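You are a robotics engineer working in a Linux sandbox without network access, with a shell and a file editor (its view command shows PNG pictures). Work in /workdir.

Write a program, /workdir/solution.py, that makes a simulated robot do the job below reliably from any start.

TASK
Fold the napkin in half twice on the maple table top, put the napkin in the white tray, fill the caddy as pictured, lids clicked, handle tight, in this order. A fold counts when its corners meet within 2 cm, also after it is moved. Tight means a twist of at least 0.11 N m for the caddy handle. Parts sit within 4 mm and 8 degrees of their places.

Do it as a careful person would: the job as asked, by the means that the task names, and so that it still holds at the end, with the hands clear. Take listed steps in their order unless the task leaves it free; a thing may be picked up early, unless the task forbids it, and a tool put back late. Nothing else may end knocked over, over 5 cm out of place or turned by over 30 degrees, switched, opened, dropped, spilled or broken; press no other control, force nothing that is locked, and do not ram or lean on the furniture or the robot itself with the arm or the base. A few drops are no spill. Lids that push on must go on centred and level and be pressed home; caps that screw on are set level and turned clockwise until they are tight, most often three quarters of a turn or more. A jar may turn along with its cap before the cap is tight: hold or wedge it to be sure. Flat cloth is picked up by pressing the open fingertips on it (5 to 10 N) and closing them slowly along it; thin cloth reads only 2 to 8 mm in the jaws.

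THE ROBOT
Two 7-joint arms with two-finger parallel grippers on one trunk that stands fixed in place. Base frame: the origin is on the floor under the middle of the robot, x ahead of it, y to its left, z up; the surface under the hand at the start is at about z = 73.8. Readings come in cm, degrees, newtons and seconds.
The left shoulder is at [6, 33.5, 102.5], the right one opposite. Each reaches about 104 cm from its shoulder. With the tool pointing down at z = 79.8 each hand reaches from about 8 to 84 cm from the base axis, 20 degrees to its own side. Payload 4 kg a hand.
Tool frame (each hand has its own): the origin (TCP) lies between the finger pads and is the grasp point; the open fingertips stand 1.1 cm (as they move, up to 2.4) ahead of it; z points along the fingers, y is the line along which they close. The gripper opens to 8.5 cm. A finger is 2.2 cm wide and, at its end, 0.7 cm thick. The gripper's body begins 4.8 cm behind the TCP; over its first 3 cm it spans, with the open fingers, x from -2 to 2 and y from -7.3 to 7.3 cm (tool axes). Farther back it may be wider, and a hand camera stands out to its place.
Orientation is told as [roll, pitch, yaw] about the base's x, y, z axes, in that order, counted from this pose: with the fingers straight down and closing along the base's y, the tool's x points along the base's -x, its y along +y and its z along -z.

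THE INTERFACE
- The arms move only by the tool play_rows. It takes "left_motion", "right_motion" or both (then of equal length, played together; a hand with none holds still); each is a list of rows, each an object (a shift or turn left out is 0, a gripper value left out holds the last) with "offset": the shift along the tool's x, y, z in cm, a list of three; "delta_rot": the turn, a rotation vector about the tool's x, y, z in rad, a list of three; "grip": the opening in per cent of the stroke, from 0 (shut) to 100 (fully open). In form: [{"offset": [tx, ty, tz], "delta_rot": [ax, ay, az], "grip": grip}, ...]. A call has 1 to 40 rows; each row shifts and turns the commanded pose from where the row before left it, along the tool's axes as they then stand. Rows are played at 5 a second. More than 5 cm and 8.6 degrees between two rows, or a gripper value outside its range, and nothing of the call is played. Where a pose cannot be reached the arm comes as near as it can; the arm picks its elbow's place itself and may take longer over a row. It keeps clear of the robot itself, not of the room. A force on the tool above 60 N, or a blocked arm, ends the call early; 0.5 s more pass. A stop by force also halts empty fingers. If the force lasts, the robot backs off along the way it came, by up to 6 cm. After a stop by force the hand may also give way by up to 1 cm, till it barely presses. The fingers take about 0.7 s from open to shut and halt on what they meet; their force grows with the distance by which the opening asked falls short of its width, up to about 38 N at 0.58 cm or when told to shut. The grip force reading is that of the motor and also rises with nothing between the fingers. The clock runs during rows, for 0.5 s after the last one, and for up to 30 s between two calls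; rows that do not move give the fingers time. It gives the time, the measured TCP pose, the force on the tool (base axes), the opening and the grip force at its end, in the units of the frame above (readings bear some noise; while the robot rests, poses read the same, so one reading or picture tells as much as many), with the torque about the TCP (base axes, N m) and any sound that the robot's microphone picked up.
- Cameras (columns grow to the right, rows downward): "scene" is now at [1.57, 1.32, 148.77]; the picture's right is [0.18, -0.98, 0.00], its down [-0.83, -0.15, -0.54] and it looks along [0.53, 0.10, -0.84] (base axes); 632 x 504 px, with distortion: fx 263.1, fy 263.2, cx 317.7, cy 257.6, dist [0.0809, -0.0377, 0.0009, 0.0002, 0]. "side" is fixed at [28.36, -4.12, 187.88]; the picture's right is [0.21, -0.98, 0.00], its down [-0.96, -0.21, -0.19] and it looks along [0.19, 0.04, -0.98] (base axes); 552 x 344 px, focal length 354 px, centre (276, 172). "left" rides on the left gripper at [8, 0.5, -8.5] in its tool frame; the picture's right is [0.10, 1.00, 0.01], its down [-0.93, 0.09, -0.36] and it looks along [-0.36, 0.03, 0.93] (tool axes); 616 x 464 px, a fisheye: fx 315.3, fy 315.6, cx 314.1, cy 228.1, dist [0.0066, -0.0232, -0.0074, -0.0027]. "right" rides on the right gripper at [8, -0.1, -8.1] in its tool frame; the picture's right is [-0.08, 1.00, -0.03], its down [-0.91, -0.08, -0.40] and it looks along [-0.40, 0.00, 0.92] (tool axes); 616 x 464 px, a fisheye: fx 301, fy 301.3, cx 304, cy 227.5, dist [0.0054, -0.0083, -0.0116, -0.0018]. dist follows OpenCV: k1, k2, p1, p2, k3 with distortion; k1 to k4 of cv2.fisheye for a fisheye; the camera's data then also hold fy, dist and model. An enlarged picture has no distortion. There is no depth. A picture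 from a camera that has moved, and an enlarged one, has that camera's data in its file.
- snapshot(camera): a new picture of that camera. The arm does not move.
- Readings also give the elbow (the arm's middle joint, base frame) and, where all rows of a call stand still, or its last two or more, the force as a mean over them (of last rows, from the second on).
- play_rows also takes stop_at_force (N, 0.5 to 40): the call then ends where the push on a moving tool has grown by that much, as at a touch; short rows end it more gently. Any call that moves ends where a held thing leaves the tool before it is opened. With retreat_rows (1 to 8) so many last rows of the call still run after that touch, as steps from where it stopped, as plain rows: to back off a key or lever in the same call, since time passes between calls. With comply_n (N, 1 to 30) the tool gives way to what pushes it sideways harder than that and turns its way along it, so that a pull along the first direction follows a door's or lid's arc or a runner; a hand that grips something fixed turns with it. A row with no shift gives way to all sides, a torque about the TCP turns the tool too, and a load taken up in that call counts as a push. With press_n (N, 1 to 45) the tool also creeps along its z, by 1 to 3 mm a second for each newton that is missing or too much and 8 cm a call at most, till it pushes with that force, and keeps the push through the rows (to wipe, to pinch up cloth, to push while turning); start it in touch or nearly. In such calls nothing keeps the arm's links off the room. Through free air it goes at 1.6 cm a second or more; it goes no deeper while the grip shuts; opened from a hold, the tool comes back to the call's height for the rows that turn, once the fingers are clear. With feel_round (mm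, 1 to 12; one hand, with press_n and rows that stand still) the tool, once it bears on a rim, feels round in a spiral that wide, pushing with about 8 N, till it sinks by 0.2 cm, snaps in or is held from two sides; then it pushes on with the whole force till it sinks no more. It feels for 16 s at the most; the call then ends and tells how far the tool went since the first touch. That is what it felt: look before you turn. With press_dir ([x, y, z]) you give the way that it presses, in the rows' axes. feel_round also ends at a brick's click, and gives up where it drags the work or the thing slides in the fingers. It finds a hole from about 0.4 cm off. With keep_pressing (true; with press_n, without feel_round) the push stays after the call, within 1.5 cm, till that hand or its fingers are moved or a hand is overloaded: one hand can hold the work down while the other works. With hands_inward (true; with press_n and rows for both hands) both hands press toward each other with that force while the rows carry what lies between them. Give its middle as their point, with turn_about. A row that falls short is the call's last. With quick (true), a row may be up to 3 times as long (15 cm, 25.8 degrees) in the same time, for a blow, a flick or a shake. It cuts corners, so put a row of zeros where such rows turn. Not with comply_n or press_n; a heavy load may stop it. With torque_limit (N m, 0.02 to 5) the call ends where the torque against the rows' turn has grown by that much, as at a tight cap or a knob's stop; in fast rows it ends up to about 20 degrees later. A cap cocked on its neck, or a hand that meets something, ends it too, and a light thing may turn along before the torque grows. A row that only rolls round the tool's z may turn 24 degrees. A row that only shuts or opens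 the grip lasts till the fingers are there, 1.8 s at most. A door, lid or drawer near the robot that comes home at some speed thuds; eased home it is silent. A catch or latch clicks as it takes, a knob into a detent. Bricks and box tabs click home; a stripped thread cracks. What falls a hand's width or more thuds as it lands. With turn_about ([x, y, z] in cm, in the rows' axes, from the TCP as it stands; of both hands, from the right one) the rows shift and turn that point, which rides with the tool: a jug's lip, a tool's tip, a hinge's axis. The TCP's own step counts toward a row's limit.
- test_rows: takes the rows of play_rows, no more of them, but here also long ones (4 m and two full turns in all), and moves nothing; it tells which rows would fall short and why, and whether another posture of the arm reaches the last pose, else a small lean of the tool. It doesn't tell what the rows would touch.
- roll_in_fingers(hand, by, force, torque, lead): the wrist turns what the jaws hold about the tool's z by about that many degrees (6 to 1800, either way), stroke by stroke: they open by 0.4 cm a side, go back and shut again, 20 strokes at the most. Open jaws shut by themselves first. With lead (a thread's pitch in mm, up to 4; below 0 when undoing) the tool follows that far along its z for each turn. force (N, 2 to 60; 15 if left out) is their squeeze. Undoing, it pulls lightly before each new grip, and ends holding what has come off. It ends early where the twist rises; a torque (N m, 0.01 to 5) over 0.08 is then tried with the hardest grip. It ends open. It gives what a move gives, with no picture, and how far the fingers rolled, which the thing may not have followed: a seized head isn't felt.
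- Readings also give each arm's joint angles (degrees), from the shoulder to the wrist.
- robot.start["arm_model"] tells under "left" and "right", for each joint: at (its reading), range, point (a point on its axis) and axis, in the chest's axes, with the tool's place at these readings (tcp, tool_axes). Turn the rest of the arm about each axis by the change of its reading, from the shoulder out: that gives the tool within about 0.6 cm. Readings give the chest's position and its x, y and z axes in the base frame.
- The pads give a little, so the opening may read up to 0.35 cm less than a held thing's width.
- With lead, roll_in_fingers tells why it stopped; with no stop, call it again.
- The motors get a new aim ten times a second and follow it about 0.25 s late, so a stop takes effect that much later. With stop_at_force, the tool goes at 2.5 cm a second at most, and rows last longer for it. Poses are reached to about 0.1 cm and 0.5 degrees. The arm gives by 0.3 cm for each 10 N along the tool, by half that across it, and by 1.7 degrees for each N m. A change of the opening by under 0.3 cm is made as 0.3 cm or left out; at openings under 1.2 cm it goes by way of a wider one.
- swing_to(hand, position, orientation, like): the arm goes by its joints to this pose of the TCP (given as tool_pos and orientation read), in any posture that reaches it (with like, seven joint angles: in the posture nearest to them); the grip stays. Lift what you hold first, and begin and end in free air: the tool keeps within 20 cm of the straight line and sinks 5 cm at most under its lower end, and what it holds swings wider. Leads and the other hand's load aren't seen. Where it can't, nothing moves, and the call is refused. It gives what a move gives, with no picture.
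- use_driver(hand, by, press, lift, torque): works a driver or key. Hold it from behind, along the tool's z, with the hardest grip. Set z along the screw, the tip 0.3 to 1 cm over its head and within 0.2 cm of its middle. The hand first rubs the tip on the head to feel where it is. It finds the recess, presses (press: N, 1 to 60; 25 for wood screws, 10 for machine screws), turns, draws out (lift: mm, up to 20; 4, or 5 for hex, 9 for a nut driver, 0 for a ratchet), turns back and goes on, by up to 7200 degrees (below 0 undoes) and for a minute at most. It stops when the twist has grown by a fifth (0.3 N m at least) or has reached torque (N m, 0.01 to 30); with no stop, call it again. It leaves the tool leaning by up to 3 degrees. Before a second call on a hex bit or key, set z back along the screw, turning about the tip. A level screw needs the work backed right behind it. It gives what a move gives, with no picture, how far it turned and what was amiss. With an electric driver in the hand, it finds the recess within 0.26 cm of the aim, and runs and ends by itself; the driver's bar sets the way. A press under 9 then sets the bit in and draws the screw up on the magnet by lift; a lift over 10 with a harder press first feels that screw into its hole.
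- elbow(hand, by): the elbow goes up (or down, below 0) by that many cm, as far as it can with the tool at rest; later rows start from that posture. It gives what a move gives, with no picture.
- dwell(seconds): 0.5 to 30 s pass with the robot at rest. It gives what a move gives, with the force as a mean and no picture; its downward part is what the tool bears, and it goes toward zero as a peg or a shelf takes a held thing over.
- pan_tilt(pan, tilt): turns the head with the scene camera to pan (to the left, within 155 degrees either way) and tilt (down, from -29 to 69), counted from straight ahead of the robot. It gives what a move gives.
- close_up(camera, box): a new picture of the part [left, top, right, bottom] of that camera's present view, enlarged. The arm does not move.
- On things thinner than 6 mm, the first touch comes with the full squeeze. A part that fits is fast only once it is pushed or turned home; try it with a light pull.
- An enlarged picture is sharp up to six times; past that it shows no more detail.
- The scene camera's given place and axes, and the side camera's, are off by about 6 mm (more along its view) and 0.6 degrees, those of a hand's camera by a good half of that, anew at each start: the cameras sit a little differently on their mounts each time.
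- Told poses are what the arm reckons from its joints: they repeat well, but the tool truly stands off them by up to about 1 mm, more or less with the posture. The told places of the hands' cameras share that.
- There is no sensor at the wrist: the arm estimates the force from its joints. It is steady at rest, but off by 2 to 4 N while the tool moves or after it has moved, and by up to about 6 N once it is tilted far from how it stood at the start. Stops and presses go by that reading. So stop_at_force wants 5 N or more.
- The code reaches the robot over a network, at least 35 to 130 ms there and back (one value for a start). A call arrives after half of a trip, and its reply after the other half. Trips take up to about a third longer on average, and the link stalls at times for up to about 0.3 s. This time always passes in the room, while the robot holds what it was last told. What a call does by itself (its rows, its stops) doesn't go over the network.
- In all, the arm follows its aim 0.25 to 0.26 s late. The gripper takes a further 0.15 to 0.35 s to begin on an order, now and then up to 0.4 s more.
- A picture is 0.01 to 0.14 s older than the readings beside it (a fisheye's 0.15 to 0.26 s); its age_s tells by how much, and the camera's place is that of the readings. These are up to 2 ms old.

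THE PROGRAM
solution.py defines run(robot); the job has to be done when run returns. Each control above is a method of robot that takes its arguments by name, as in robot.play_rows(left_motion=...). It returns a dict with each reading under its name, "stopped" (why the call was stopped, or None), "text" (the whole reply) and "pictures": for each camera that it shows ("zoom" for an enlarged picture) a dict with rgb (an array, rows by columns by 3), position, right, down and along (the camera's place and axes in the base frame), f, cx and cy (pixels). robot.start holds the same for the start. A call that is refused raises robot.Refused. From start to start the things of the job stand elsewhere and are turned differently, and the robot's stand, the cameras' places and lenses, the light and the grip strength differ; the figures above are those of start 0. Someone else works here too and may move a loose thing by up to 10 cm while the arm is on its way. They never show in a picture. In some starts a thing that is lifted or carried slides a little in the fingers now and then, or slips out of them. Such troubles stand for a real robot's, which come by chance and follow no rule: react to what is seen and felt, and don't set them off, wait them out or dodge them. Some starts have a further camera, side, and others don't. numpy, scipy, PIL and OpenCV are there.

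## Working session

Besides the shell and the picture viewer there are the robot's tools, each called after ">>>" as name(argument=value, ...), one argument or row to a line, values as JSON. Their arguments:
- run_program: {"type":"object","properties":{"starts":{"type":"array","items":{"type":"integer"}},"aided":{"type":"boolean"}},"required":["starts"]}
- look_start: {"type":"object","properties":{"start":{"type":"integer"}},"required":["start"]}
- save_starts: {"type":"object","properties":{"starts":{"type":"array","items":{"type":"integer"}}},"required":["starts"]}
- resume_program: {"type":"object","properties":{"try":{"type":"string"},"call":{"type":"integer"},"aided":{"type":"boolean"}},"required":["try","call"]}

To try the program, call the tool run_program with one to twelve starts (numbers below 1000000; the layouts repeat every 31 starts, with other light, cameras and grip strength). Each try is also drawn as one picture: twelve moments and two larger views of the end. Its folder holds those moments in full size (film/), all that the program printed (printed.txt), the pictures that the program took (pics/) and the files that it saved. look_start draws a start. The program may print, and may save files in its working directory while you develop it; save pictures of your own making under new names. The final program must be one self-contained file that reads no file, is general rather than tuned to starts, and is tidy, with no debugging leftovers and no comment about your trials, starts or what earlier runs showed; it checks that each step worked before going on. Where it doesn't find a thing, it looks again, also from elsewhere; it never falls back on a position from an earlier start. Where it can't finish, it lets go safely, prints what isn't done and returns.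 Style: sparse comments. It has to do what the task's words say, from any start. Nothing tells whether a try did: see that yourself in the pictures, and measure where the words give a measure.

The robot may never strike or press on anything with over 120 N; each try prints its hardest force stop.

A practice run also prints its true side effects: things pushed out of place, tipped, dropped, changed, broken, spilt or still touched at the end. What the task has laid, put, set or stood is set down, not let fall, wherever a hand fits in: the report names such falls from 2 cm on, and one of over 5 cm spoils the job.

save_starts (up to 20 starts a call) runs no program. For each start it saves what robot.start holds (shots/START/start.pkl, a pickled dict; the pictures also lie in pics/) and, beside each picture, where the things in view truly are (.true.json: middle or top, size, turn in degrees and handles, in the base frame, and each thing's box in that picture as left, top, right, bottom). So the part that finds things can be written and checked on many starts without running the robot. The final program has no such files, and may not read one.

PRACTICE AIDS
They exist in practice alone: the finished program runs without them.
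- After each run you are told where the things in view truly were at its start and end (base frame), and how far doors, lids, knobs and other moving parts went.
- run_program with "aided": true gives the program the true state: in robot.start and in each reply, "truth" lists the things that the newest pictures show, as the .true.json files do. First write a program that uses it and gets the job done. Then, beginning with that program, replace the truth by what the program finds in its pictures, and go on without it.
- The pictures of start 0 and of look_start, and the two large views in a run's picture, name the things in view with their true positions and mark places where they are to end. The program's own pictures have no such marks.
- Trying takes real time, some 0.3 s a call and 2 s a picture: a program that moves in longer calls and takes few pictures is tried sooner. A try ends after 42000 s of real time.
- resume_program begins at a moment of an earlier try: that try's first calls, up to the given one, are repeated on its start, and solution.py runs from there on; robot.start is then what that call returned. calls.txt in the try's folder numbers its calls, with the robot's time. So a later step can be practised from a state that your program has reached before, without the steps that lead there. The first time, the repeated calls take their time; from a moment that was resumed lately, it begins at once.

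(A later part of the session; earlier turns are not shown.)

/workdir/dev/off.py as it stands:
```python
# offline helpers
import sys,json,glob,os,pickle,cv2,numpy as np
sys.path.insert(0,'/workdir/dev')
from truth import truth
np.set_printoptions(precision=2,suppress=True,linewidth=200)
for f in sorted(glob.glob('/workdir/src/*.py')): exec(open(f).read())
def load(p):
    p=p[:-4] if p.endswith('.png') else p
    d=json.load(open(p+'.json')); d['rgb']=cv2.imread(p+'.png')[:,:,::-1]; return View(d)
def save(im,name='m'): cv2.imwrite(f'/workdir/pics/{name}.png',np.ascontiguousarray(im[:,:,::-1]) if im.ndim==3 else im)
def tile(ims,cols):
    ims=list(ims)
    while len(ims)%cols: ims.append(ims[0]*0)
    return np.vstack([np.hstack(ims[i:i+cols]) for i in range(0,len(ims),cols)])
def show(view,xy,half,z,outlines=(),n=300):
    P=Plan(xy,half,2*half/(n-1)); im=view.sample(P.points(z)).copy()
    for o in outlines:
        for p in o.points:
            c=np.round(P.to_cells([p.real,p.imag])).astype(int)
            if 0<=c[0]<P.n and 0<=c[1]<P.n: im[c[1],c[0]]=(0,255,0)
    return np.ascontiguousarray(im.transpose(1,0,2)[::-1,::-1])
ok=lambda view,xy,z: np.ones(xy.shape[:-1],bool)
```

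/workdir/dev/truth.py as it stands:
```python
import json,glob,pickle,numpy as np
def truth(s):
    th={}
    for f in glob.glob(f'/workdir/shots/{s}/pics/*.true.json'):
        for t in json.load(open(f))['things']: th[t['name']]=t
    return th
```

```bash
cd /workdir && cat src/f_parts.py src/g_caddy.py
```

```text
ALL_ROUND = range(0, 360, 10)
TILTS = range(-40, 41, 5)

Grasp = collections.namedtuple('Grasp', 'width gap tips back mark')
GRASPS = {'shaker': Grasp(3.6, 5.2, 3., 1.3, SHAKER_HEIGHT), 'lid': Grasp(3.9, 5.2, 0.2, 0.6, LID_HEIGHT),
          'handle': Grasp(1.4, 3.2, 0.3, 1.05, HANDLE_RADIUS), 'knob': Grasp(2.75, 4.6, 6.3, 1.6, HANDLE_LENGTH)}


def title(name):
    return f'{name[1]} {name[0]}'


class Picker:
    """Picks up and sets down the small parts. A part's mark is the point on it that the pictures give."""

    def __init__(self, site):
        self.site, self.bot, self.arm = site, site.bot, site.arm
        self.name = self.offset = self.grip_axes = self.grip_yaw = None

    def grips(self, name, part, foot=0., tilts=TILTS, skip=()):
        """For each tilt, the best way to hold a part from above."""
        grasp = GRASPS[name[0]]
        if name == HANDLE:
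            yaws, leans = tilted(part.yaw + np.repeat([0, -20, 20, 180, 160, 200], 3), tilts)
            leans += (way(yaws + 90) * np.resize([0, -14, 14], len(yaws))).T
        else:
            yaws, leans = tilted(ALL_ROUND, tilts)
        rise = np.abs(tool(yaws, leans)[:, 2]) @ [1.1, grasp.gap / 2, grasp.back]
        points = at(part.xy, self.site.level(foot + grasp.tips)) + np.outer(rise, UP)
        stances = self.site.stances(self.arm, points, tip_reach(grasp.width) - grasp.back, yaws, leans, grasp.gap,
                                    (name, *skip))
        askew = np.abs(wrap(yaws - part.yaw, 180)) * (name == HANDLE)
        stances = [stance._replace(cost=stance.cost + more) for stance, more in zip(stances, askew)]
        each = len(stances) // len(tilts)
        return [min(stances[i:i + each], key=lambda stance: stance.cost) for i in range(0, len(stances), each)]

    def sight(self, view, name, xy, radius, top=None):
        top = self.site.level(GRASPS[name[0]].mark) if top is None else top
        if name == UPRIGHT:
            return find_upright_handle(view, xy, radius, top)
        if name == HANDLE:
            return find_handle(view, xy, radius, top, within(xy, radius))
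        seen = FINDERS[name[0]](view, xy, radius + 4, top, within(xy, radius))
        return next((part for part in seen if hue_gap(part.shade, name[1]) < 40), None)

    def hover(self, stance, gap=None, height=7.):
        """Go above a pose, higher where something is in the way, and take a picture."""
        site, arm, R = self.site, self.arm, stance.axes
        carried = ([self.name], self.load()) if self.name else ()
        for more in np.arange(0, 8, 1.5):
            pos = arm.within_reach(stance.pos + (height + more) * UP, R)
            if site.clearance(pos[None], R[None], gap or arm.gap, *carried) > 0.8:
                break
        site.travel(arm, pos, R, gap, *carried)
        return self.bot.look(arm.name)

    def take(self, name, choose):
        """Look at a part from close by and grip it in the way that choose gives for it."""
        site, arm, grasp = self.site, self.arm, GRASPS[name[0]]
        for _ in range(4):
            if name not in site.parts:
                self.search(name)
            view = self.hover(choose(site.parts[name]), grasp.gap)
            known = site.parts.pop(name)
            seen = self.sight(view, name, known.xy, 2.5)
            if seen:
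                break
        else:
            raise Trouble(f'the {title(name)} is not where it was seen')
        if name == HANDLE and abs(wrap(seen.yaw - known.yaw)) > 90:
            seen = seen._replace(yaw=seen.yaw + 180)
        site.parts[name] = seen
        _, pos, R = choose(seen)
        if angle_between(R, arm.axes) > 12:
            self.hover(Stance(0, pos, R))
        arm.move(pos + 4.5 * UP, R)
        if arm.move(pos, R, speed=0.5, settle=1, stop_at_force=8) and arm.pos[2] > pos[2] + 0.3:
            arm.shift(6 * UP)
            raise Trouble(f'the fingers met something on their way to the {title(name)}')
        arm.grip(0)
        if abs(arm.gap - grasp.width + 0.1) > 0.4:
            self.let_go(grasp.gap)
            raise Trouble(f'the fingers missed the {title(name)}')
        if name[0] in FINDERS:
            seen = self.sight(self.bot.look(arm.name), name, seen.xy, 1.) or seen
        self.offset = arm.axes.T @ (at(seen.xy, site.level(grasp.mark)) - arm.pos) * [1, 0, 1]
        self.name, self.grip_axes = name, arm.axes
        self.grip_yaw = seen.yaw + wrap(heading(arm.axes[:, 1]) + 90 - seen.yaw, 180)
        del site.parts[name]

    def load(self):
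        """The held part as balls in the tool frame."""
        kind = self.name[0]
        if kind == 'handle':
            spots = [at(s * way(self.grip_yaw), 0) for s in (-3.4, 3.4)]
        else:
            spots = [-UP * (HEIGHTS[kind] - 1.2), -UP * 0.2]
        return [(*(self.offset + self.grip_axes.T @ spot), RADII[kind] + 0.2) for spot in spots]

    def placings(self, mark, spins=ALL_ROUND, skip=(), tip=np.eye(3)):
        """Ways to bring the held part's mark to a point, turned about the upright by each spin."""
        poses = [yaw_and_lean(turn(UP, spin) @ tip @ self.grip_axes) for spin in spins]
        yaws, leans = map(np.array, zip(*poses))
        return self.site.stances(self.arm, mark - tool(yaws, leans) @ self.offset, 0, yaws, leans,
                                 GRASPS[self.name[0]].width + 1, (self.name, *skip))

    def check_hold(self):
        if abs(self.arm.gap - GRASPS[self.name[0]].width + 0.1) > 0.6:
            raise Trouble(f'the {title(self.name)} slipped out of the fingers')

    def has_slid(self, view):
        self.check_hold()
        mark = self.arm.pos + self.arm.axes @ self.offset
        seen = self.sight(view, self.name, mark[:2], 1.5, mark[2])
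        log('slid', self.name, seen and (seen.xy - mark[:2], round(seen.score, 2)))  # DEV
        return not seen or norm(seen.xy - mark[:2]) > 0.12

    def lower(self, stance, above=1.5, force=6):
        """Come down on a pose until the part bears; gives how high above the pose that was."""
        self.arm.move(stance.pos + above * UP, stance.axes, speed=2.5, settle=1)
        self.check_hold()
        self.arm.move(stance.pos - 0.5 * UP, stance.axes, speed=0.3, stop_at_force=force)
        return self.arm.pos[2] - stance.pos[2]

    def let_go(self, gap=None, rise=6.):
        arm = self.arm
        arm.grip(gap or GRASPS[self.name[0]].width + 1.1)
        arm.move(arm.within_reach(arm.pos + rise * UP, arm.axes), speed=2.5)
        self.name = None

    def set_down(self, xy, spins=ALL_ROUND):
        name, site = self.name, self.site
        stances = self.placings(at(xy, site.level(GRASPS[name[0]].mark)), spins)
        best = np.argmin([stance.cost + 0.02 * abs(wrap(spin)) for stance, spin in zip(stances, spins)])
        site.travel(self.arm, stances[best].pos + 2 * UP, stances[best].axes, None, [name], self.load())
        self.lower(stances[best])
        site.parts[name] = Sighting(np.array(xy), self.grip_yaw + spins[best], 1., 0j)
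        self.let_go()

    def chooser(self, name, xy, foot=0., skip=()):
        """Chooses the grip whose tilt suits both the part's place and its goal."""
        def choose(part):
            pairs = zip(self.grips(name, part), self.grips(name, part._replace(xy=xy), foot, skip=skip))
            return min(pairs, key=lambda pair: pair[0].cost + (name != HANDLE) * pair[1].cost)[0]
        return choose

    def move(self, name, xy, yaws=None):
        self.take(name, self.chooser(name, xy))
        self.set_down(xy, ALL_ROUND if yaws is None else np.subtract(yaws, self.grip_yaw))

    def free_spot(self, name, wanted):
        """The place with the most room among those that wanted rates well."""
        site = self.site
        spots = np.array([site.table.spot(depth, side) for depth in range(4, 42) for side in range(4, 60)])
        best, bare = None, site.bareness(spots, 3.)
        for yaw in site.table.yaw + np.arange(0, 180 if name == HANDLE else 1, 30):
            room = np.min([np.minimum(site.room(np.c_[spots + (x, y), np.full(len(spots), site.table.z)], radius, [name]),
                                      site.table.local(spots + (x, y)).min(1) - 3.5)
                           for x, y, radius, _ in part_posts(name[0], np.zeros(2), yaw)], axis=0)
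            far = np.linalg.norm(spots - self.arm.shoulder[:2], axis=1)
            liking = np.min([wanted(spots + (x, y)) for x, y, _, _ in part_posts(name[0], np.zeros(2), yaw)], axis=0)
            worth = (np.minimum(room, 3.5) + 8 * np.minimum(room, 1) + liking + 3 * bare
                     - 0.1 * np.maximum(0, 33 - far) - 0.6 * np.maximum(0, far - 68))
            if best is None or worth.max() > best[0]:
                best = worth.max(), spots[worth.argmax()], yaw
        return best[1:]

    def search(self, name):
        """Look for a part with the head's camera, then with the hand's from several places."""
        site = self.site
        site.survey()
        for depth, side in ((26, 14), (10, 18), (30, 38), (12, 44)):
            if name in site.parts:
                return
            point = at(site.table.spot(depth, side), site.level(24))
            view = self.hover(site.stance(self.arm, point, 0, *tilted(ALL_ROUND, TILTS), STROKE), STROKE, 0)
            site.add_sightings(view, point[:2], 24)
        if name not in site.parts:
            raise Trouble(f'the {title(name)} is not to be found')

    def recover(self):
        """After a mishap: set down what is still held and take stock again."""
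        if self.name and self.arm.gap > 0.8:
            here = self.arm.pos[:2]
            xy, yaw = self.free_spot(self.name, lambda spots: -0.1 * np.linalg.norm(spots - here, axis=1))
            self.set_down(xy, [yaw - self.grip_yaw, yaw - self.grip_yaw + 180] if self.name == HANDLE else ALL_ROUND)
        else:
            self.name = None
            self.site.survey()

    def persist(self, step, *arguments, tries=5):
        for attempt in range(tries):
            try:
                if attempt:
                    self.recover()
                return step(*arguments)
            except Trouble as trouble:
                print(f'{trouble}; {"giving up" if attempt == tries - 1 else "trying again"}')
                last = trouble
        raise last


WELL_FLOOR, STUD_REST, LID_SEAT = 0.8, 3., 6.2
THREAD_PITCH, FREE_TURNS = 0.1, 5.2


class Assembly:
    """Builds the caddy: the handle, then the shakers, then their lids."""

    def __init__(self, picker):
        self.picker, self.site, self.bot, self.arm = picker, picker.site, picker.bot, picker.arm

    def relocate_caddy(self, view):
        site = self.site
        top = site.level(CADDY_HEIGHT)
        caddy = (find_caddy(view, site.caddy.xy, 12, top, within(site.caddy.xy, 2))
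                 or find_caddy(view, site.caddy.xy, 22, top, site.table.in_view))
        if not caddy:
            raise Trouble('the caddy is not in view')
        moved = norm(caddy.xy - site.caddy.xy) + abs(wrap(caddy.yaw - site.caddy.yaw)) / 12
        site.caddy = caddy
        return moved

    def bring(self, goal, skip):
        """Carry the held part over its goal in the caddy, look at both and give the pose that seats it."""
        picker = self.picker
        for _ in range(3):
            stances = picker.placings(goal(), skip=skip)
            best = int(np.argmin([stance.cost for stance in stances]))
            aside = stances[best]._replace(pos=stances[best].pos - 3 * at(unit(stances[best].axes[:2, 0]), 0))
            view = picker.hover(aside, height=7.5)
            if picker.has_slid(view):
                raise Trouble(f'the {title(picker.name)} slid in the fingers')
            if self.relocate_caddy(view) < 1.5:
                return view, lambda mark: picker.placings(mark, [ALL_ROUND[best]], skip)[0]
        raise Trouble('the caddy keeps moving')

    def feel_in(self, stance):
        self.arm.play([{}] * 5, press_n=8, feel_round=3, press_dir=(self.arm.axes.T @ -UP).tolist())
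        self.arm.move(at(self.arm.pos, stance.pos[2] - 0.4), speed=0.3, stop_at_force=6)
        return self.arm.pos[2] - stance.pos[2]

    def side_grip(self, part):
        """The grip from the knob's side with which the lying handle can be stood on its foot."""
        return self.site.stances(self.arm, at(part.xy, self.site.level(HANDLE_RADIUS + 0.3)), 1.4,
                                 *tilted([part.yaw + 180], [-50]), GRASPS['handle'].gap, [HANDLE])[0]

    def stage(self):
        """A clear place and direction for the lying handle in which the side grip is easy."""
        site = self.site
        options = []
        for depth, side in itertools.product(range(8, 34, 4), range(22, 60, 4)):
            xy = site.table.spot(depth, side)
            room = float(site.room(at(xy, site.table.z), 0., [HANDLE]))
            for turned in (-75, -50, -25, 0, 25, 50, 75) if room > 6 else ():
                part = Sighting(xy, self.arm.bearing(xy) + turned, 1., 0j)
                far = max(0, norm(xy - self.arm.shoulder[:2]) - 58)
                options.append((self.side_grip(part).cost - 2 * min(room, 11) - min(depth, 12) + far, part))
        if not options:
            raise Trouble('there is no room to stand the handle up')
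        return min(options, key=lambda option: option[0])[1]

    def foot_is_ahead(self, part):
        """Look at the end face that should be the foot: it has the screw hole."""
        site = self.site
        point = at(part.xy + 7 * way(part.yaw), site.level(8.5))
        stance = site.stance(self.arm, point, 0, *tilted([part.yaw + 180], range(-20, 21, 5)), 6.)
        view = self.picker.hover(stance, 6., 0)
        seen = self.picker.sight(view, HANDLE, part.xy, 2.5)
        if not seen:
            raise Trouble('the handle is not where it was laid')
        return has_hole(view, at(seen.xy + HANDLE_LENGTH / 2 * way(part.yaw), site.level(HANDLE_RADIUS)))

    def stand_handle(self):
        site, picker, arm = self.site, self.picker, self.arm
        stage = self.stage()
        for _ in range(3):
            picker.move(HANDLE, stage.xy, [stage.yaw])
            if self.foot_is_ahead(stage):
                break
            site.parts[HANDLE] = stage._replace(yaw=stage.yaw + 180)
        else:
            raise Trouble('the screw hole of the handle is not to be seen')
        picker.take(HANDLE, self.side_grip)
        upward = turn(at(way(picker.grip_yaw + 90), 0), 90)
        stances = picker.placings(at(stage.xy, site.level(HANDLE_LENGTH / 2)), tip=upward)
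        stance = stances[np.argmin([s.cost + 0.05 * abs(wrap(spin)) for s, spin in zip(stances, ALL_ROUND)])]
        arm.shift(4.5 * UP, speed=2)
        if arm.move(stance.pos + 2 * UP, stance.axes):
            raise Trouble('the handle slipped while it was turned up')
        picker.lower(stance, force=5)
        arm.grip(4.)
        picker.name = None
        arm.move(arm.within_reach(arm.pos - 5 * arm.axes[:, 2] + 2 * UP, arm.axes), speed=1.5)
        site.parts[UPRIGHT], site.stood_at = stage, stage.xy

    def mount_handle(self):
        site, picker = self.site, self.picker
        if UPRIGHT not in site.parts:
            self.stand_handle()
        picker.take(UPRIGHT, lambda part: picker.grips(UPRIGHT, part, tilts=[0])[0])

        def goal():
            return at(site.caddy.xy, site.level(STUD_REST + HANDLE_LENGTH))

        stance = self.bring(goal, ['caddy'])[1](goal())
        if picker.lower(stance, 2.2) > 0.25 and self.feel_in(stance) > 0.25:
            raise Trouble('the handle did not go on the stud')
        picker.name = None
        site.fitted[HANDLE] = CADDY_HEIGHT + HANDLE_LENGTH

    def roll(self, angle, step=23., sink=0., **options):
        count = int(np.ceil(abs(angle) / step)) or 1
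        row = {'delta_rot': [0, 0, np.radians(angle) / count], 'offset': [0, 0, sink / count]}
        return self.arm.play([row] * count, **options)

    def regrip_knob(self, wrist=165.):
        """Open, roll the wrist back, and shut again round the knob where the picture shows the caddy."""
        arm, site = self.arm, self.site
        arm.grip(4.4)
        self.roll(arm.joints[6] - wrist)
        self.relocate_caddy(self.bot.look(arm.name))
        arm.move(at(site.caddy.xy, site.level(11.2)), tool(yaw_and_lean(arm.axes)[0]))
        arm.grip(0)
        if arm.gap < 2.2:
            self.picker.let_go(4.6)
            del site.fitted[HANDLE]
            raise Trouble('the handle is off the stud')

    def twist(self):
        return self.arm.reading('ft_torque')[2]

    def tighten(self):
        """Turn under a light press, which keeps the caddy from turning along; true once the twist is there."""
        twists = [0.]
        while self.arm.joints[6] > -130:
            self.roll(24, 8, press_n=6)
            twists.append(self.twist())
            if twists[-1] > 0.15 and twists[-1] + twists[-2] > 0.4:
                trials = []
                for _ in range(6):
                    self.roll(3, 1.5, press_n=6)
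                    trials.append(self.twist())
                log('twists', twists, trials)  # DEV
                if np.mean(trials) > 0.22:
                    return True
        return False

    def screw_handle(self, home):
        site, arm = self.site, self.arm
        if HANDLE not in site.fitted:
            self.mount_handle()
            home[:] = [site.caddy]
            left = 360 * FREE_TURNS
            while left > 20:
                before = site.caddy.yaw
                self.regrip_knob()
                if abs(wrap(site.caddy.yaw - before)) > 15:
                    break
                angle = min(left, arm.joints[6] + 160)
                arm.play([{'offset': [0, 0, 0.1]}])
                self.roll(angle, sink=THREAD_PITCH * angle / 360)
                left -= angle
        else:
            self.picker.hover(self.picker.grips(UPRIGHT, site.caddy, CADDY_HEIGHT, [0], [HANDLE])[0], 4.6)
        for _ in range(8):
            self.regrip_knob()
            if self.tighten():
                return self.set_caddy_back(home[0])
        self.picker.let_go(4.6)
        raise Trouble('the handle does not get tight')

    def set_caddy_back(self, home):
        """Where the caddy has turned along, lift it by its handle and set it down as it stood."""
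        arm, site = self.arm, self.site
        self.regrip_knob(-60.)
        if abs(wrap(site.caddy.yaw - home.yaw)) > 10 or norm(site.caddy.xy - home.xy) > 2:
            pos, R = at(home.xy, arm.pos[2]), turn(UP, home.yaw - site.caddy.yaw) @ arm.axes
            arm.shift(0.5 * UP, speed=0.3)
            arm.move(pos + 0.5 * UP, R, speed=0.6)
            arm.move(pos - 0.3 * UP, R, speed=0.2, stop_at_force=6)
            site.caddy = home
        self.picker.let_go(4.6)

    def seat_shaker(self, colour):
        site, picker, name = self.site, self.picker, ('shaker', colour)
        picker.take(name, picker.chooser(name, site.well(colour), WELL_FLOOR))

        def goal():
            return at(site.well(colour), site.level(WELL_FLOOR + SHAKER_HEIGHT))

        stance = self.bring(goal, [])[1](goal())
        self.arm.move(at(stance.pos, self.arm.pos[2]), stance.axes)
        if picker.lower(stance, 3.) > 0.4 and self.feel_in(stance) > 0.4:
            raise Trouble(f'the {title(name)} did not go into its well')
        picker.check_hold()
        site.fitted[name] = WELL_FLOOR + SHAKER_HEIGHT
        picker.let_go()

    def set_lid(self, colour):
        site, picker, name, shaker = self.site, self.picker, ('lid', colour), ('shaker', colour)
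        picker.take(name, picker.chooser(name, site.well(colour), LID_SEAT, [shaker]))
        top = site.level(LID_SEAT + LID_HEIGHT)
        view, seat = self.bring(lambda: at(site.well(colour), top), [shaker])
        seen = picker.sight(view, shaker, site.well(colour), 0.6, site.level(site.fitted[shaker]))
        log('shaker off well', seen and seen.xy - site.well(colour))  # DEV
        stance = seat(at(seen.xy if seen else site.well(colour), top))
        self.arm.move(at(stance.pos, self.arm.pos[2]), stance.axes)
        if picker.lower(stance, 2.2, 8) > 0.3 and self.feel_in(stance) > 0.3:
            raise Trouble(f'the {title(name)} does not sit on its shaker')
        picker.check_hold()
        site.fitted[name] = LID_SEAT + LID_HEIGHT
        picker.let_go(rise=2.6)

    def press_lid(self, colour):
        """Press on the lid with the shut fingertips, harder each time, until it clicks."""
        site, arm = self.site, self.arm
        arm.grip(0)
        R = arm.axes
        pos = at(site.well(colour), site.level(LID_SEAT + LID_HEIGHT)) - tip_reach(0) * R[:, 2]
        pos += R[:, 0] * np.clip(15 * R[2, 0], -1, 1)
        arm.move(pos + 0.4 * UP, R, speed=1.)
        heard = self.bot.clicks
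        for force in (22, 34, 45):
            arm.play([{}] * 4, press_n=force, press_dir=(R.T @ -UP).tolist())
            log('press', force, arm.force, arm.gap, arm.pos - pos, self.bot.clicks)  # DEV
            if self.bot.clicks > heard:
                break
        arm.move(pos + 6 * UP, R, speed=2.)
        return self.bot.clicks > heard

    def close_shaker(self, colour):
        heard = self.bot.clicks
        self.set_lid(colour)
        if self.bot.clicks == heard and not self.press_lid(colour):
            raise Trouble(f'the {colour} lid did not click')

    def build(self):
        self.picker.persist(self.screw_handle, [self.site.caddy], tries=7)
        for step in (self.seat_shaker, self.close_shaker):
            for colour in sorted(WELLS, key=lambda colour: -norm(self.site.well(colour) - self.arm.shoulder[:2])):
                self.picker.persist(step, colour)
```

```bash
cd /workdir && cat runs/068_start25/log.txt | cut -c1-230 | grep -v close_up | grep -v snapshot; ls runs/068_start25/pics | tail -12; cat dev/last.py dev/pv.py
```

```text
  #195 play_rows  r6.1 t314.2 L [49.83, 10.69, 91.07] [-0.3, 0.0, 99.2] F[-0.1, 1.6, -1.2] g5.39 j[172, -85, 62, 91, -96, -118, 176] 
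  #196 play_rows  r0.6 t315.0 L [49.56, 10.63, 94.37] [-0.4, 0.1, 99.7] F[-1.7, 1.6, 0.4] g5.39 j[172, -80, 62, 88, -100, -118, 175] 
  #197 swing_to  r15.0 t338.6 L [55.28, -4.39, 108.36] [-0.3, 0.1, 56.4] F[-0.3, 1.1, -0.1] g5.39 j[39, 48, 8, 25, -6, 106, 88] 
  #198 play_rows  r1.5 t340.9 L [55.9, -4.76, 85.17] [0.4, 0.0, 56.9] F[-0.9, 1.2, 0.4] g5.39 j[39, 53, 4, 59, -4, 69, 88] 
  #199 play_rows  r0.6 t341.8 L [55.92, -4.88, 82.3] [0.0, -0.3, 56.4] F[-0.8, 1.1, 0.5] g5.39 j[39, 54, 4, 61, -3, 64, 88] 
  #200 play_rows  r2.2 t343.2 L [55.89, -4.85, 76.83] [-0.2, 0.2, 56.4] F[-0.5, 0.8, 0.6] g5.43 j[38, 58, 3, 64, -3, 58, 88] 
  #201 play_rows {'press_n': 10} r37.3 t349.7 L [56.01, -4.97, 76.93] [-0.5, 0.1, 56.6] F[-1.5, 2.3, 10.3] g0.15 j[38, 58, 3, 64, -3, 58, 88] 
pinched 2 [('left', [14.0, 41.5], 0.15)]
  #202 play_rows  r6.0 t350.9 L [56.16, -4.5, 78.44] [-0.2, 14.3, 56.5] F[-1.0, 0.6, -0.5] g0.15 j[27, 58, -6, 63, -10, 60, 98] 
   2.5,26.6,0.1 2.6,28.0,0.9 3.1,26.3,0.1 2.6,27.6,0.2 g 0.15 5.04 call 203
  #205 play_rows  r38.5 t359.7 L [56.55, 32.52, 81.41] [-0.7, 30.0, 116.5] F[-0.6, 0.1, 1.2] g0.15 j[-26, 42, -13, 104, -39, 34, 112] 
  #206 play_rows  r4.0 t360.5 L [55.85, 33.17, 81.37] [-0.6, 30.0, 118.3] F[-1.1, 0.4, 1.5] g0.15 j[-27, 42, -14, 106, -40, 33, 113] 
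   23.5,60.1,3.1 21.8,62.9,3.0 24.5,61.5,2.7 22.9,60.7,3.0 g 0.15 5.04 call 207
  #209 play_rows  r6.9 t362.2 L [53.43, 35.57, 78.08] [-0.2, 20.1, 123.1] F[-0.3, 2.4, 1.8] g0.15 j[-19, 41, -5, 109, -35, 28, 104] 
   23.5,62.4,1.1 21.3,65.0,1.2 24.1,64.1,0.8 22.8,62.7,1.0 g 0.15 5.04 call 210
  #212 play_rows  r4.4 t363.1 L [53.46, 35.48, 77.98] [-0.7, 20.3, 122.9] F[0.6, 2.7, -0.6] g0.15 j[-19, 41, -6, 110, -36, 27, 104] 
   23.5,62.4,1.1 21.3,65.0,1.2 24.1,64.1,0.9 22.8,62.7,1.0 g 0.15 5.04 call 213
  #215 play_rows  r7.2 t364.8 L [53.46, 35.48, 77.99] [-0.7, 20.3, 122.9] F[0.7, 2.6, -0.9] g3.17 j[-19, 41, -6, 110, -36, 27, 104] 
  #216 play_rows  r2.7 t365.9 L [52.58, 36.79, 80.05] [-0.7, 20.4, 122.9] F[1.8, 0.5, -0.9] g3.17 j[-21, 38, -5, 110, -34, 30, 104] 
  #217 play_rows  r0.9 t367.3 L [52.66, 36.75, 87.97] [-0.7, 20.3, 122.9] F[-0.8, 2.2, -0.4] g3.17 j[-17, 29, 1, 106, -30, 42, 97] 
  #218 play_rows  r2.2 t370.6 L [33.41, 54.73, 107.17] [0.0, 0.1, -141.4] F[0.3, 1.5, -2.1] g3.17 j[-11, 5, 31, 97, -3, 79, 4] 
NAP 30 call 227 0.27 23.5,62.4,1.1 21.3,65.0,1.2 24.1,64.1,0.8 22.8,62.7,1.0 near [0.8 2.7 1.9 0.8] spread 3.4 box 17.2 17.0
266_zoom.json
266_zoom.png
267_zoom.json
267_zoom.png
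268_zoom.json
268_zoom.png
930.png
k00.png
k01.png
k02.png
k03.png
k04.png
# last.py cols width n [runs back]: montage of pictures saved by keep() and snapshot() in the newest runs
import sys,os
ds=sorted(os.listdir('/workdir/runs'))[-int(sys.argv[3]):]
os.system(f'python3 /workdir/dev/pv.py {sys.argv[1]} {sys.argv[2]} '+' '.join(d+':'+(sys.argv[4] if len(sys.argv)>4 else 'k,9') for d in ds))
# pv.py cols width run:idx,idx run:idx ... -> pics/m.png  (idx = file-name prefix)
import sys,glob,cv2,numpy as np
cols,w=int(sys.argv[1]),int(sys.argv[2]); ims=[]
for a in sys.argv[3:]:
    d,ix=a.split(':')
    for i in ix.split(','):
        for f in sorted(glob.glob(f'/workdir/runs/{d}/pics/{i}*.png' if i!='9' else f'/workdir/runs/{d}/pics/9??.png')):
            im=cv2.imread(f); im=cv2.resize(im,(w,int(w*im.shape[0]/im.shape[1])),interpolation=cv2.INTER_AREA)
            cv2.putText(im,f.split('/')[-3][9:]+' '+f.split('/')[-1][:-4],(3,12),0,0.45,(0,255,0)); ims.append(im)
h=max(i.shape[0] for i in ims); ims=[np.pad(i,((0,h-i.shape[0]),(0,0),(0,0))) for i in ims]
while len(ims)%cols: ims.append(ims[0]*0)
cv2.imwrite('/workdir/pics/m.png',np.vstack([np.hstack(ims[i:i+cols]) for i in range(0,len(ims),cols)]))
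```

```bash
cd /workdir && cat runs/067_start25/log.txt | cut -c1-260 | grep -v close_up | grep -v snapshot; cat dev/t9.py dev/t8.py; python3 dev/pv.py 3 520 067_start25:k,9 068_start25:k00,k04,9
```

```text
  #158 play_rows  r5.7 t267.4 L [38.43, 14.47, 74.48] [60.0, 0.1, -167.5] F[-1.6, 0.0, 0.3] g6.07 j[-60, 95, -59, 133, -63, -12, 88] 
  #159 play_rows {'stop_at_force': 10} r3.4 t270.3 L [39.54, 8.63, 74.43] [59.9, 0.0, -168.1] F[-1.1, 1.5, 1.4] g6.07 j[-53, 106, -70, 132, -56, -27, 80] 
  #160 play_rows  r4.3 t272.1 L [39.29, 8.51, 77.98] [60.0, 0.0, -168.1] F[0.2, 2.0, -0.4] g6.07 j[-52, 103, -75, 135, -59, -30, 77] 
  #161 play_rows  r8.9 t274.6 L [38.87, 10.46, 75.61] [60.5, 0.2, -167.8] F[0.2, 0.8, 2.2] g0.2 j[-56, 104, -69, 134, -58, -24, 82] 
  #162 play_rows  r3.6 t275.4 L [39.68, 10.6, 76.34] [60.3, 0.2, -167.8] F[-1.2, 0.9, 0.0] g0.2 j[-56, 101, -69, 133, -60, -22, 82] 
  #163 play_rows  r17.7 t279.8 R [53.2, 11.76, 85.11] [0.3, -0.2, -168.1] F[-1.0, -0.2, 2.0] g4.69 j[40, 57, -10, 50, 9, 73, -36] 
  #164 play_rows  r4.2 t280.8 R [52.94, 12.0, 82.39] [-0.2, -0.2, -168.1] F[-1.0, -0.6, 1.7] g4.69 j[40, 59, -10, 53, 9, 69, -36] 
  #165 play_rows  r5.7 t282.1 R [53.04, 11.98, 76.94] [-0.1, 0.3, -167.6] F[-0.2, 0.2, 1.3] g4.69 j[40, 62, -10, 56, 10, 63, -36] 
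  #166 play_rows {'press_n': 10} r17.5 t285.5 R [53.59, 9.94, 76.88] [-0.1, 0.4, -167.6] F[0.3, 1.8, 10.2] g0.77 j[38, 61, -10, 59, 10, 60, -35] 
  held 2.5,26.3,0.4 -2.2,57.3,1.9 -2.0,58.0,2.3 2.6,27.3,0.5 g 0.2 0.77 call 167
target [ 2.3 25.9]
arc 7 [[7.0, 12.0], [-21.0, -0.0]]
  #168 play_rows  r30.9 t291.0 L [43.08, -9.11, 85.52] [6.3, 11.6, -166.8] F[-0.1, 2.3, -1.0] g0.2 j[24, 50, -52, 90, -122, -58, 73] R [56.99, -7.46, 84.9] [-20.6, -0.5, -167.7] F[-1.1, 1.9, -1.3] g0.33 j[3, 48, -24, 79, -4, 53, -4] 
  leg 2.6,26.3,0.4 0.4,37.7,11.0 0.6,37.7,11.6 2.6,27.2,0.5 g 0.2 0.33 call 169
target [ 2.4 25.8]
arc 14 [[-20.0, 33.0], [-25.0, 1.0]]
  #171 play_rows  r11.1 t293.7 L [44.22, -18.62, 77.64] [-22.4, 31.8, -174.2] F[3.0, 3.9, 1.4] g0.2 j[61, 77, -33, 38, -115, -94, 82] R [58.52, -15.32, 77.82] [-25.3, 0.3, -168.2] F[-1.6, 0.0, 1.1] g0.33 j[-9, 56, -26, 83, -6, 47, 9] 
  leg 3.3,25.9,0.6 1.7,28.2,3.2 2.1,28.2,3.6 3.1,26.8,0.6 g 0.2 0.33 call 172
  #173 play_rows  r5.6 t295.1 L [44.11, -18.76, 77.69] [-22.4, 31.8, -174.7] F[-0.1, 2.0, 1.4] g1.52 j[61, 77, -33, 39, -115, -94, 82] R [58.6, -15.23, 77.79] [-25.3, 0.3, -168.2] F[0.4, -0.1, -0.2] g1.65 j[-9, 56, -26, 82, -6, 47, 9] 
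  #174 play_rows  r4.0 t296.9 L [42.28, -20.43, 80.88] [-22.2, 31.7, -174.7] F[-0.2, 2.8, 1.7] g4.99 j[64, 76, -34, 34, -116, -98, 84] R [58.96, -16.99, 81.53] [-25.3, 0.5, -168.2] F[0.0, 0.3, -1.7] g5.04 j[-11, 52, -26, 81, -6, 52, 10] 
  #175 play_rows  r4.3 t303.9 L [32.98, 54.68, 107.05] [-0.1, 0.1, -141.1] F[-0.9, 2.2, 0.0] g4.99 j[73, -14, 100, 98, -166, -80, 165] R [33.67, -54.56, 106.91] [-0.1, -0.1, 142.3] F[1.4, 0.0, 0.8] g5.04 j[-40, 6, -2, 96, 0, 78, 0] 
NAP 20 call 184 0.26 3.0,25.8,0.1 2.0,26.5,1.0 2.7,25.6,0.1 2.9,26.7,0.3 near [0.4 1.2 0.4 0.9] spread 1.5 box 17.4 16.5
  #185 play_rows  r5.1 t312.5 L [50.11, 10.8, 91.16] [-0.3, 0.2, 100.2] F[-1.7, 0.8, 0.4] g4.99 j[171, -84, 62, 90, -96, -117, 175] 
  #186 play_rows  r0.5 t313.3 L [49.87, 10.81, 94.47] [-0.4, 0.3, 100.6] F[-1.9, 1.1, 0.0] g4.99 j[171, -80, 62, 88, -100, -117, 175] 
  #187 swing_to  r11.8 t331.8 L [55.45, -4.25, 108.38] [-0.1, 0.0, 56.6] F[-0.5, 1.7, 0.4] g4.99 j[38, 49, 6, 24, -5, 107, 88] 
  #188 play_rows  r1.5 t334.0 L [56.61, -5.03, 85.28] [0.2, 0.0, 56.6] F[-0.3, 1.1, -2.2] g4.99 j[38, 54, 4, 57, -3, 70, 88] 
  #189 play_rows  r0.6 t334.9 L [56.62, -5.2, 82.4] [0.1, 0.0, 56.6] F[0.6, 0.6, 0.6] g4.99 j[38, 56, 3, 58, -3, 66, 88] 
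  #190 play_rows  r2.6 t336.4 L [56.63, -5.12, 76.94] [-0.2, 0.1, 56.6] F[-0.7, 0.7, 1.8] g5.04 j[38, 59, 3, 61, -3, 59, 88] 
  #191 play_rows {'press_n': 9} r20.5 t341.6 L [56.63, -5.17, 77.07] [-0.5, 0.2, 56.3] F[-1.9, 2.1, 8.3] g0.0 j[38, 59, 2, 62, -3, 59, 88] 
pinched 2 [('left', [14.6, 41.2], 0.0)]
  #192 play_rows  r8.4 t343.8 L [56.62, -5.19, 77.14] [-0.4, 0.1, 56.4] F[-0.1, 0.8, 0.4] g2.99 j[38, 59, 2, 62, -3, 59, 88] 
  #193 play_rows  r2.7 t344.8 L [56.57, -5.11, 78.54] [-0.4, 0.1, 56.4] F[-0.3, 1.3, -1.3] g2.99 j[38, 58, 2, 61, -2, 60, 88] 
  #194 play_rows  r1.0 t346.1 L [56.53, -5.13, 86.53] [-0.4, 0.1, 56.4] F[-0.4, 0.9, -0.5] g2.99 j[38, 53, 2, 57, -2, 70, 88] 
  #195 play_rows  r3.1 t351.0 L [33.21, 54.57, 107.26] [-0.2, 0.0, -141.4] F[0.1, 0.4, -1.5] g2.99 j[9, 6, 53, 97, -5, 79, 7] 
Traceback (most recent call last):
  File "solution.py", line 2318, in run
    try: f(dev_bot(robot))
         ~^^^^^^^^^^^^^^^^
  File "solution.py", line 2372, in run
    T.turn_over(); F.look(); F.into_tray()
                             ~~~~~~~~~~~^^
  File "solution.py", line 2214, in into_tray
    draper.pinch(min(plans, key=lambda plan: plan.cost), facing)
    ~~~~~~~~~~~~^^^^^^^^^^^^^^^^^^^^^^^^^^^^^^^^^^^^^^^^^^^^^^^^
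  File "solution.py", line 1755, in pinch
    self.hold(plan, facing)
    ~~~~~~~~~^^^^^^^^^^^^^^
  File "solution.py", line 1761, in hold
    raise Missed('the fingers did not catch the napkin')
<run_path>.Missed: the fingers did not catch the napkin

@guarded
def run(bot):
    site,F=resumed(bot,'062_start25',10); tb=site.table; L,R=bot.arms; D=F.draper
    middle,yaw,length,width=site.cloth.box(); yaw=tb.yaw-90+wrap(yaw-tb.yaw+90,180)
    T=Turner(D,L,middle+spun((0.3-length/2,width/2-0.6-STRIP_WIDTH),yaw),yaw)
    T.turn_over(); F.look(); F.into_tray()
    keep(bot.zoom('scene',at(site.tray.xy,tb.z),14))
def corners(site,tag=''):
    site.bot.look('scene'); tb=site.table
    log(' ',tag,' '.join('%.1f,%.1f,%.1f'%(*tb.local(p),p[2]-tb.z) for p in np.array(SPY.truth['napkin']['own_corners'])),'g',site.bot.left.gap,site.bot.right.gap,'call',SPY.n)
def scoop_stance(site,arm,spot,along,gap):
    splay,lean,roll=np.array(list(itertools.product(range(0,21,5),range(55,81,5),range(0,31,10)))).T
    headings=along+arm.side*splay
    yaws,leans=headings-arm.side*(90+roll),(way(headings)*lean).T
    points=at(spot,site.level(-3.4))+arm.side*gap/2*tool(yaws,leans)[...,1]
    st=site.stances(arm,points,tip_reach(gap),yaws,leans,gap,['napkin'])
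    i=np.argmin([s.cost for s in st]+0.3*splay+0.3*roll); log('scoop',splay[i],lean[i],roll[i],round(st[i].cost))
    return st[i]
@guarded
def run(bot):
    params(over=2.6,skew=8.6)
    site,F=resumed(bot,'061_start25',6); tb=site.table; L,R=bot.arms; D=F.draper; lane=F.lane()-3
    D.pinch(F.first_crease())
    D.hang(lane,16.5); D.stretch(D.station.span+2.5); hanging(site)
    D.carry(dict(xy=tb.spot(-5,lane),height=5))
    D.carry(dict(xy=tb.spot(0,lane),height=4.5,pitch=-10),dict(xy=tb.spot(6,lane+0.3),height=2.5,pitch=-25,yaw=tb.yaw+P['skew']/2),
            dict(xy=tb.spot(13.9,lane+1.2),height=1.5,pitch=-30,yaw=tb.yaw+P['skew']),speed=1.5)
    D.lay_down(); F.look(); corners(site)
    keep(bot.zoom('scene',at(tb.spot(2,lane+14),tb.z),9))
```

View /workdir/pics/m.png

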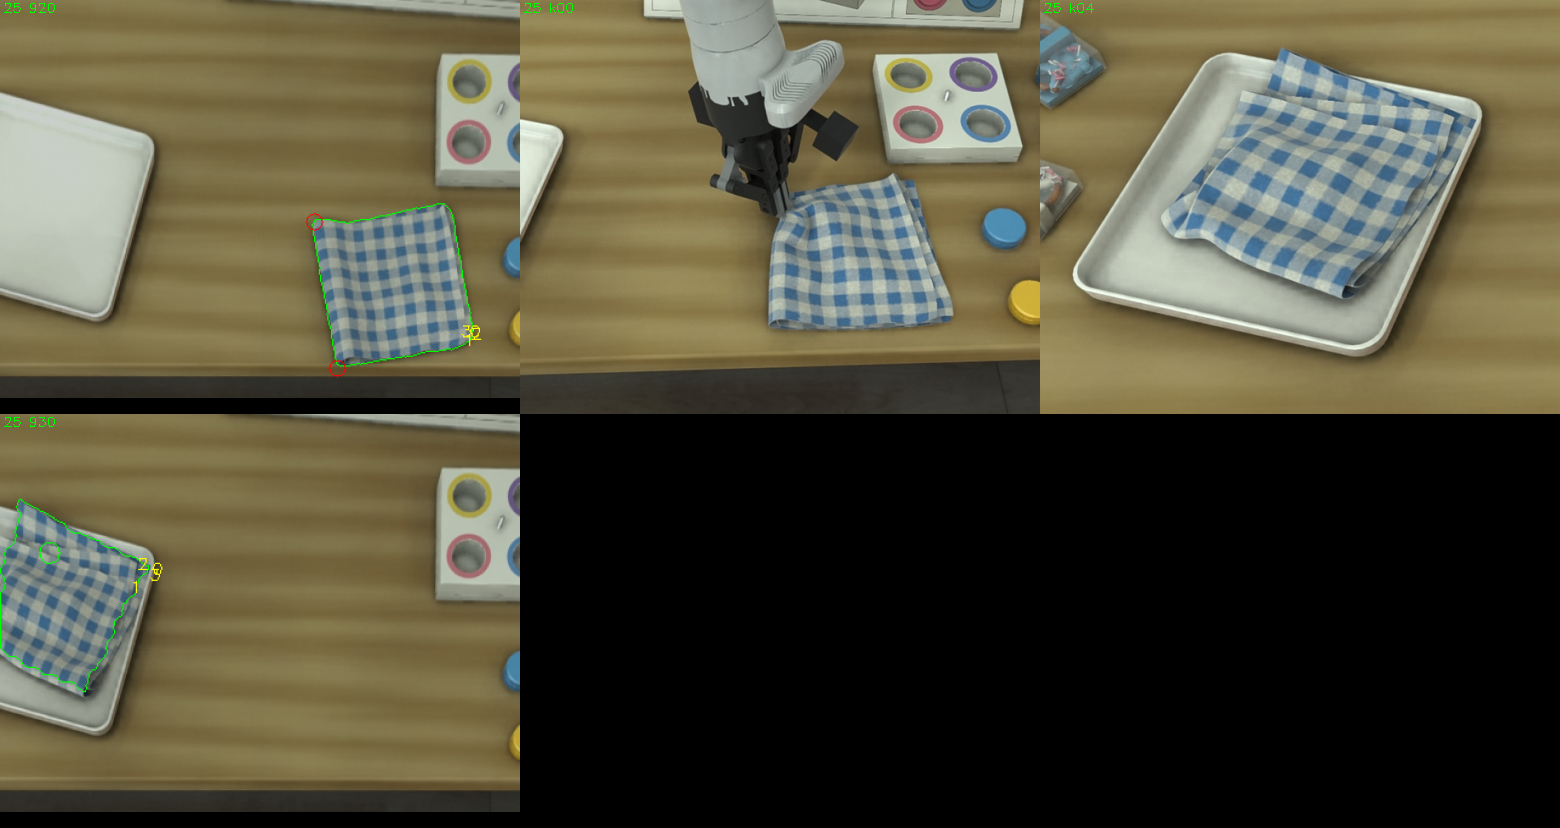

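```bash
cd /workdir && cat dev/states.py; cat dev/lay.py; python3 dev/lay.py
```

```text
# offline: all panoramas of a run as Site objects
exec(open('/workdir/dev/off.py').read())
import re
log=print
class _R: pass
def sites(run,pick=None):
    d=f'/workdir/runs/{run}'; k=int(re.search(r'start(\d+)',run).group(1))
    st=pickle.load(open(sorted(glob.glob(d+'/state_*.pkl'))[0],'rb'))
    fs=sorted(f[:-5] for f in glob.glob(d+'/pics/[0-8]*.json'))
    idx=[i for i,f in enumerate(fs) if f.endswith('scene') and len(fs[i+1:i+9])==8 and all(g.endswith('zoom') for g in fs[i+1:i+9])]
    for j,i in enumerate(idx):
        if pick is not None and j not in pick and j-len(idx) not in pick: continue
        _R.start=pickle.load(open(f'/workdir/dev/starts/{k}.pkl','rb')); b=Bot(_R); site=Site(b)
        b.errors,b.whites,b.wood=st['errors'],st['whites'],st['wood']; site.table=Table.__new__(Table); site.table.__dict__.update(st['table']); site.arm=getattr(b,st['arm'])
        site.caddy,site.tray=Sighting(*st['caddy']),Sighting(*st['tray'])
        b.views['scene']=load(fs[i]); vs=[b.corrected('scene',load(f)) for f in fs[i:i+9]]
        site.scene=stitch(vs[0],vs[1:]); site.take_stock(); yield j,site
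def topview(site,k=0.14,s=(42,-4),t=(80,20)):
    tb=site.table; S,Tt=np.meshgrid(np.arange(*s,-k),np.arange(*t,-k),indexing='ij')
    xy=tb.corner+S[...,None]*tb.inward+Tt[...,None]*tb.leftward
    im=site.scene.sample(np.dstack([xy,np.full(S.shape,tb.z+.2)])).copy()
    return im,(lambda p:tuple(int(round(v)) for v in ((np.array([s[0],t[0]])-tb.local(p))/k)[::-1])),xy
from truth import *
for s in range(31):
    th=truth(s); T=th['maple table top']; a=np.radians(T['yaw']+90); c=np.array(T['top'][:2])
    M=np.array([[np.cos(a),np.sin(a)],[-np.sin(a),np.cos(a)]])
    tf=lambda p:(M@(np.array(p[:2])-c)+[33.75,83.05]).round().astype(int).tolist()
    print(s,'y%d'%round(T['yaw']+90),'base',*tf([0,0]),'R',*tf([6,-33.5]),'L',*tf([6,33.5]),'cad',*tf(th['sprinkle caddy']['centre']),'tray',*tf(th['tray']['top']),round((th['tray']['yaw']-T['yaw']+45)%90-45),end=' | ' if s%2==0 else '\n')
print(T)
0 y5 base -35 41 R -32 7 L -26 74 cad 29 21 tray 23 74 42 | 1 y4 base -39 51 R -35 17 L -31 84 cad 28 19 tray 15 68 0
2 y7 base -39 53 R -37 19 L -29 85 cad 26 22 tray 30 74 -39 | 3 y6 base -31 50 R -28 16 L -21 83 cad 29 19 tray 18 72 -14
4 y-4 base -38 51 R -30 18 L -34 84 cad 25 23 tray 15 74 7 | 5 y7 base -28 45 R -26 11 L -18 78 cad 32 20 tray 22 72 4
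6 y0 base -40 40 R -34 7 L -34 74 cad 33 23 tray 26 71 10 | 7 y-3 base -29 42 R -21 9 L -25 76 cad 31 21 tray 31 74 36
8 y2 base -31 41 R -27 7 L -24 74 cad 29 23 tray 16 73 -29 | 9 y3 base -39 45 R -35 12 L -31 79 cad 28 21 tray 23 74 36
10 y-6 base -46 49 R -37 16 L -44 83 cad 26 20 tray 12 76 4 | 11 y3 base -37 45 R -33 11 L -30 78 cad 31 21 tray 19 72 -26
12 y6 base -35 32 R -33 -2 L -26 64 cad 28 19 tray 21 69 -7 | 13 y-6 base -37 48 R -28 15 L -35 82 cad 26 23 tray 23 74 -22
14 y-7 base -47 45 R -37 12 L -45 79 cad 28 20 tray 31 68 -6 | 15 y3 base -48 46 R -43 12 L -40 79 cad 26 23 tray 28 76 -15
16 y-1 base -36 46 R -29 13 L -30 80 cad 26 15 tray 25 76 14 | 17 y0 base -34 46 R -28 12 L -28 79 cad 29 24 tray 20 70 9
18 y4 base -46 46 R -42 13 L -37 79 cad 26 23 tray 29 73 11 | 19 y-4 base -48 37 R -40 4 L -44 71 cad 29 23 tray 19 76 16
20 y-2 base -44 42 R -37 9 L -40 76 cad 27 20 tray 16 75 24 | 21 y6 base -33 43 R -30 9 L -23 76 cad 28 21 tray 29 73 -4
22 y47 base -50 47 R -70 20 L -21 66 cad 27 16 tray 30 75 12 | 23 y-2 base -27 44 R -20 11 L -22 78 cad 28 21 tray 29 73 -11
24 y-2 base -38 33 R -31 0 L -33 67 cad 25 22 tray 23 74 -16 | 25 y2 base -42 48 R -37 14 L -35 81 cad 27 23 tray 16 74 -15
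26 y-3 base -41 46 R -33 13 L -37 80 cad 30 17 tray 17 70 -3 | 27 y2 base -33 33 R -29 -1 L -26 66 cad 31 22 tray 18 76 -17
28 y1 base -46 46 R -40 12 L -39 79 cad 30 20 tray 34 78 -38 | 29 y-3 base -25 37 R -17 4 L -20 71 cad 28 18 tray 29 75 -29
30 y43 base -45 46 R -64 18 L -18 67 cad 31 22 tray 27 73 21 | {'name': 'maple table top', 'top': [32.9, 80.8, 73.5], 'size': [166.1, 67.5], 'yaw': -47.0}
```

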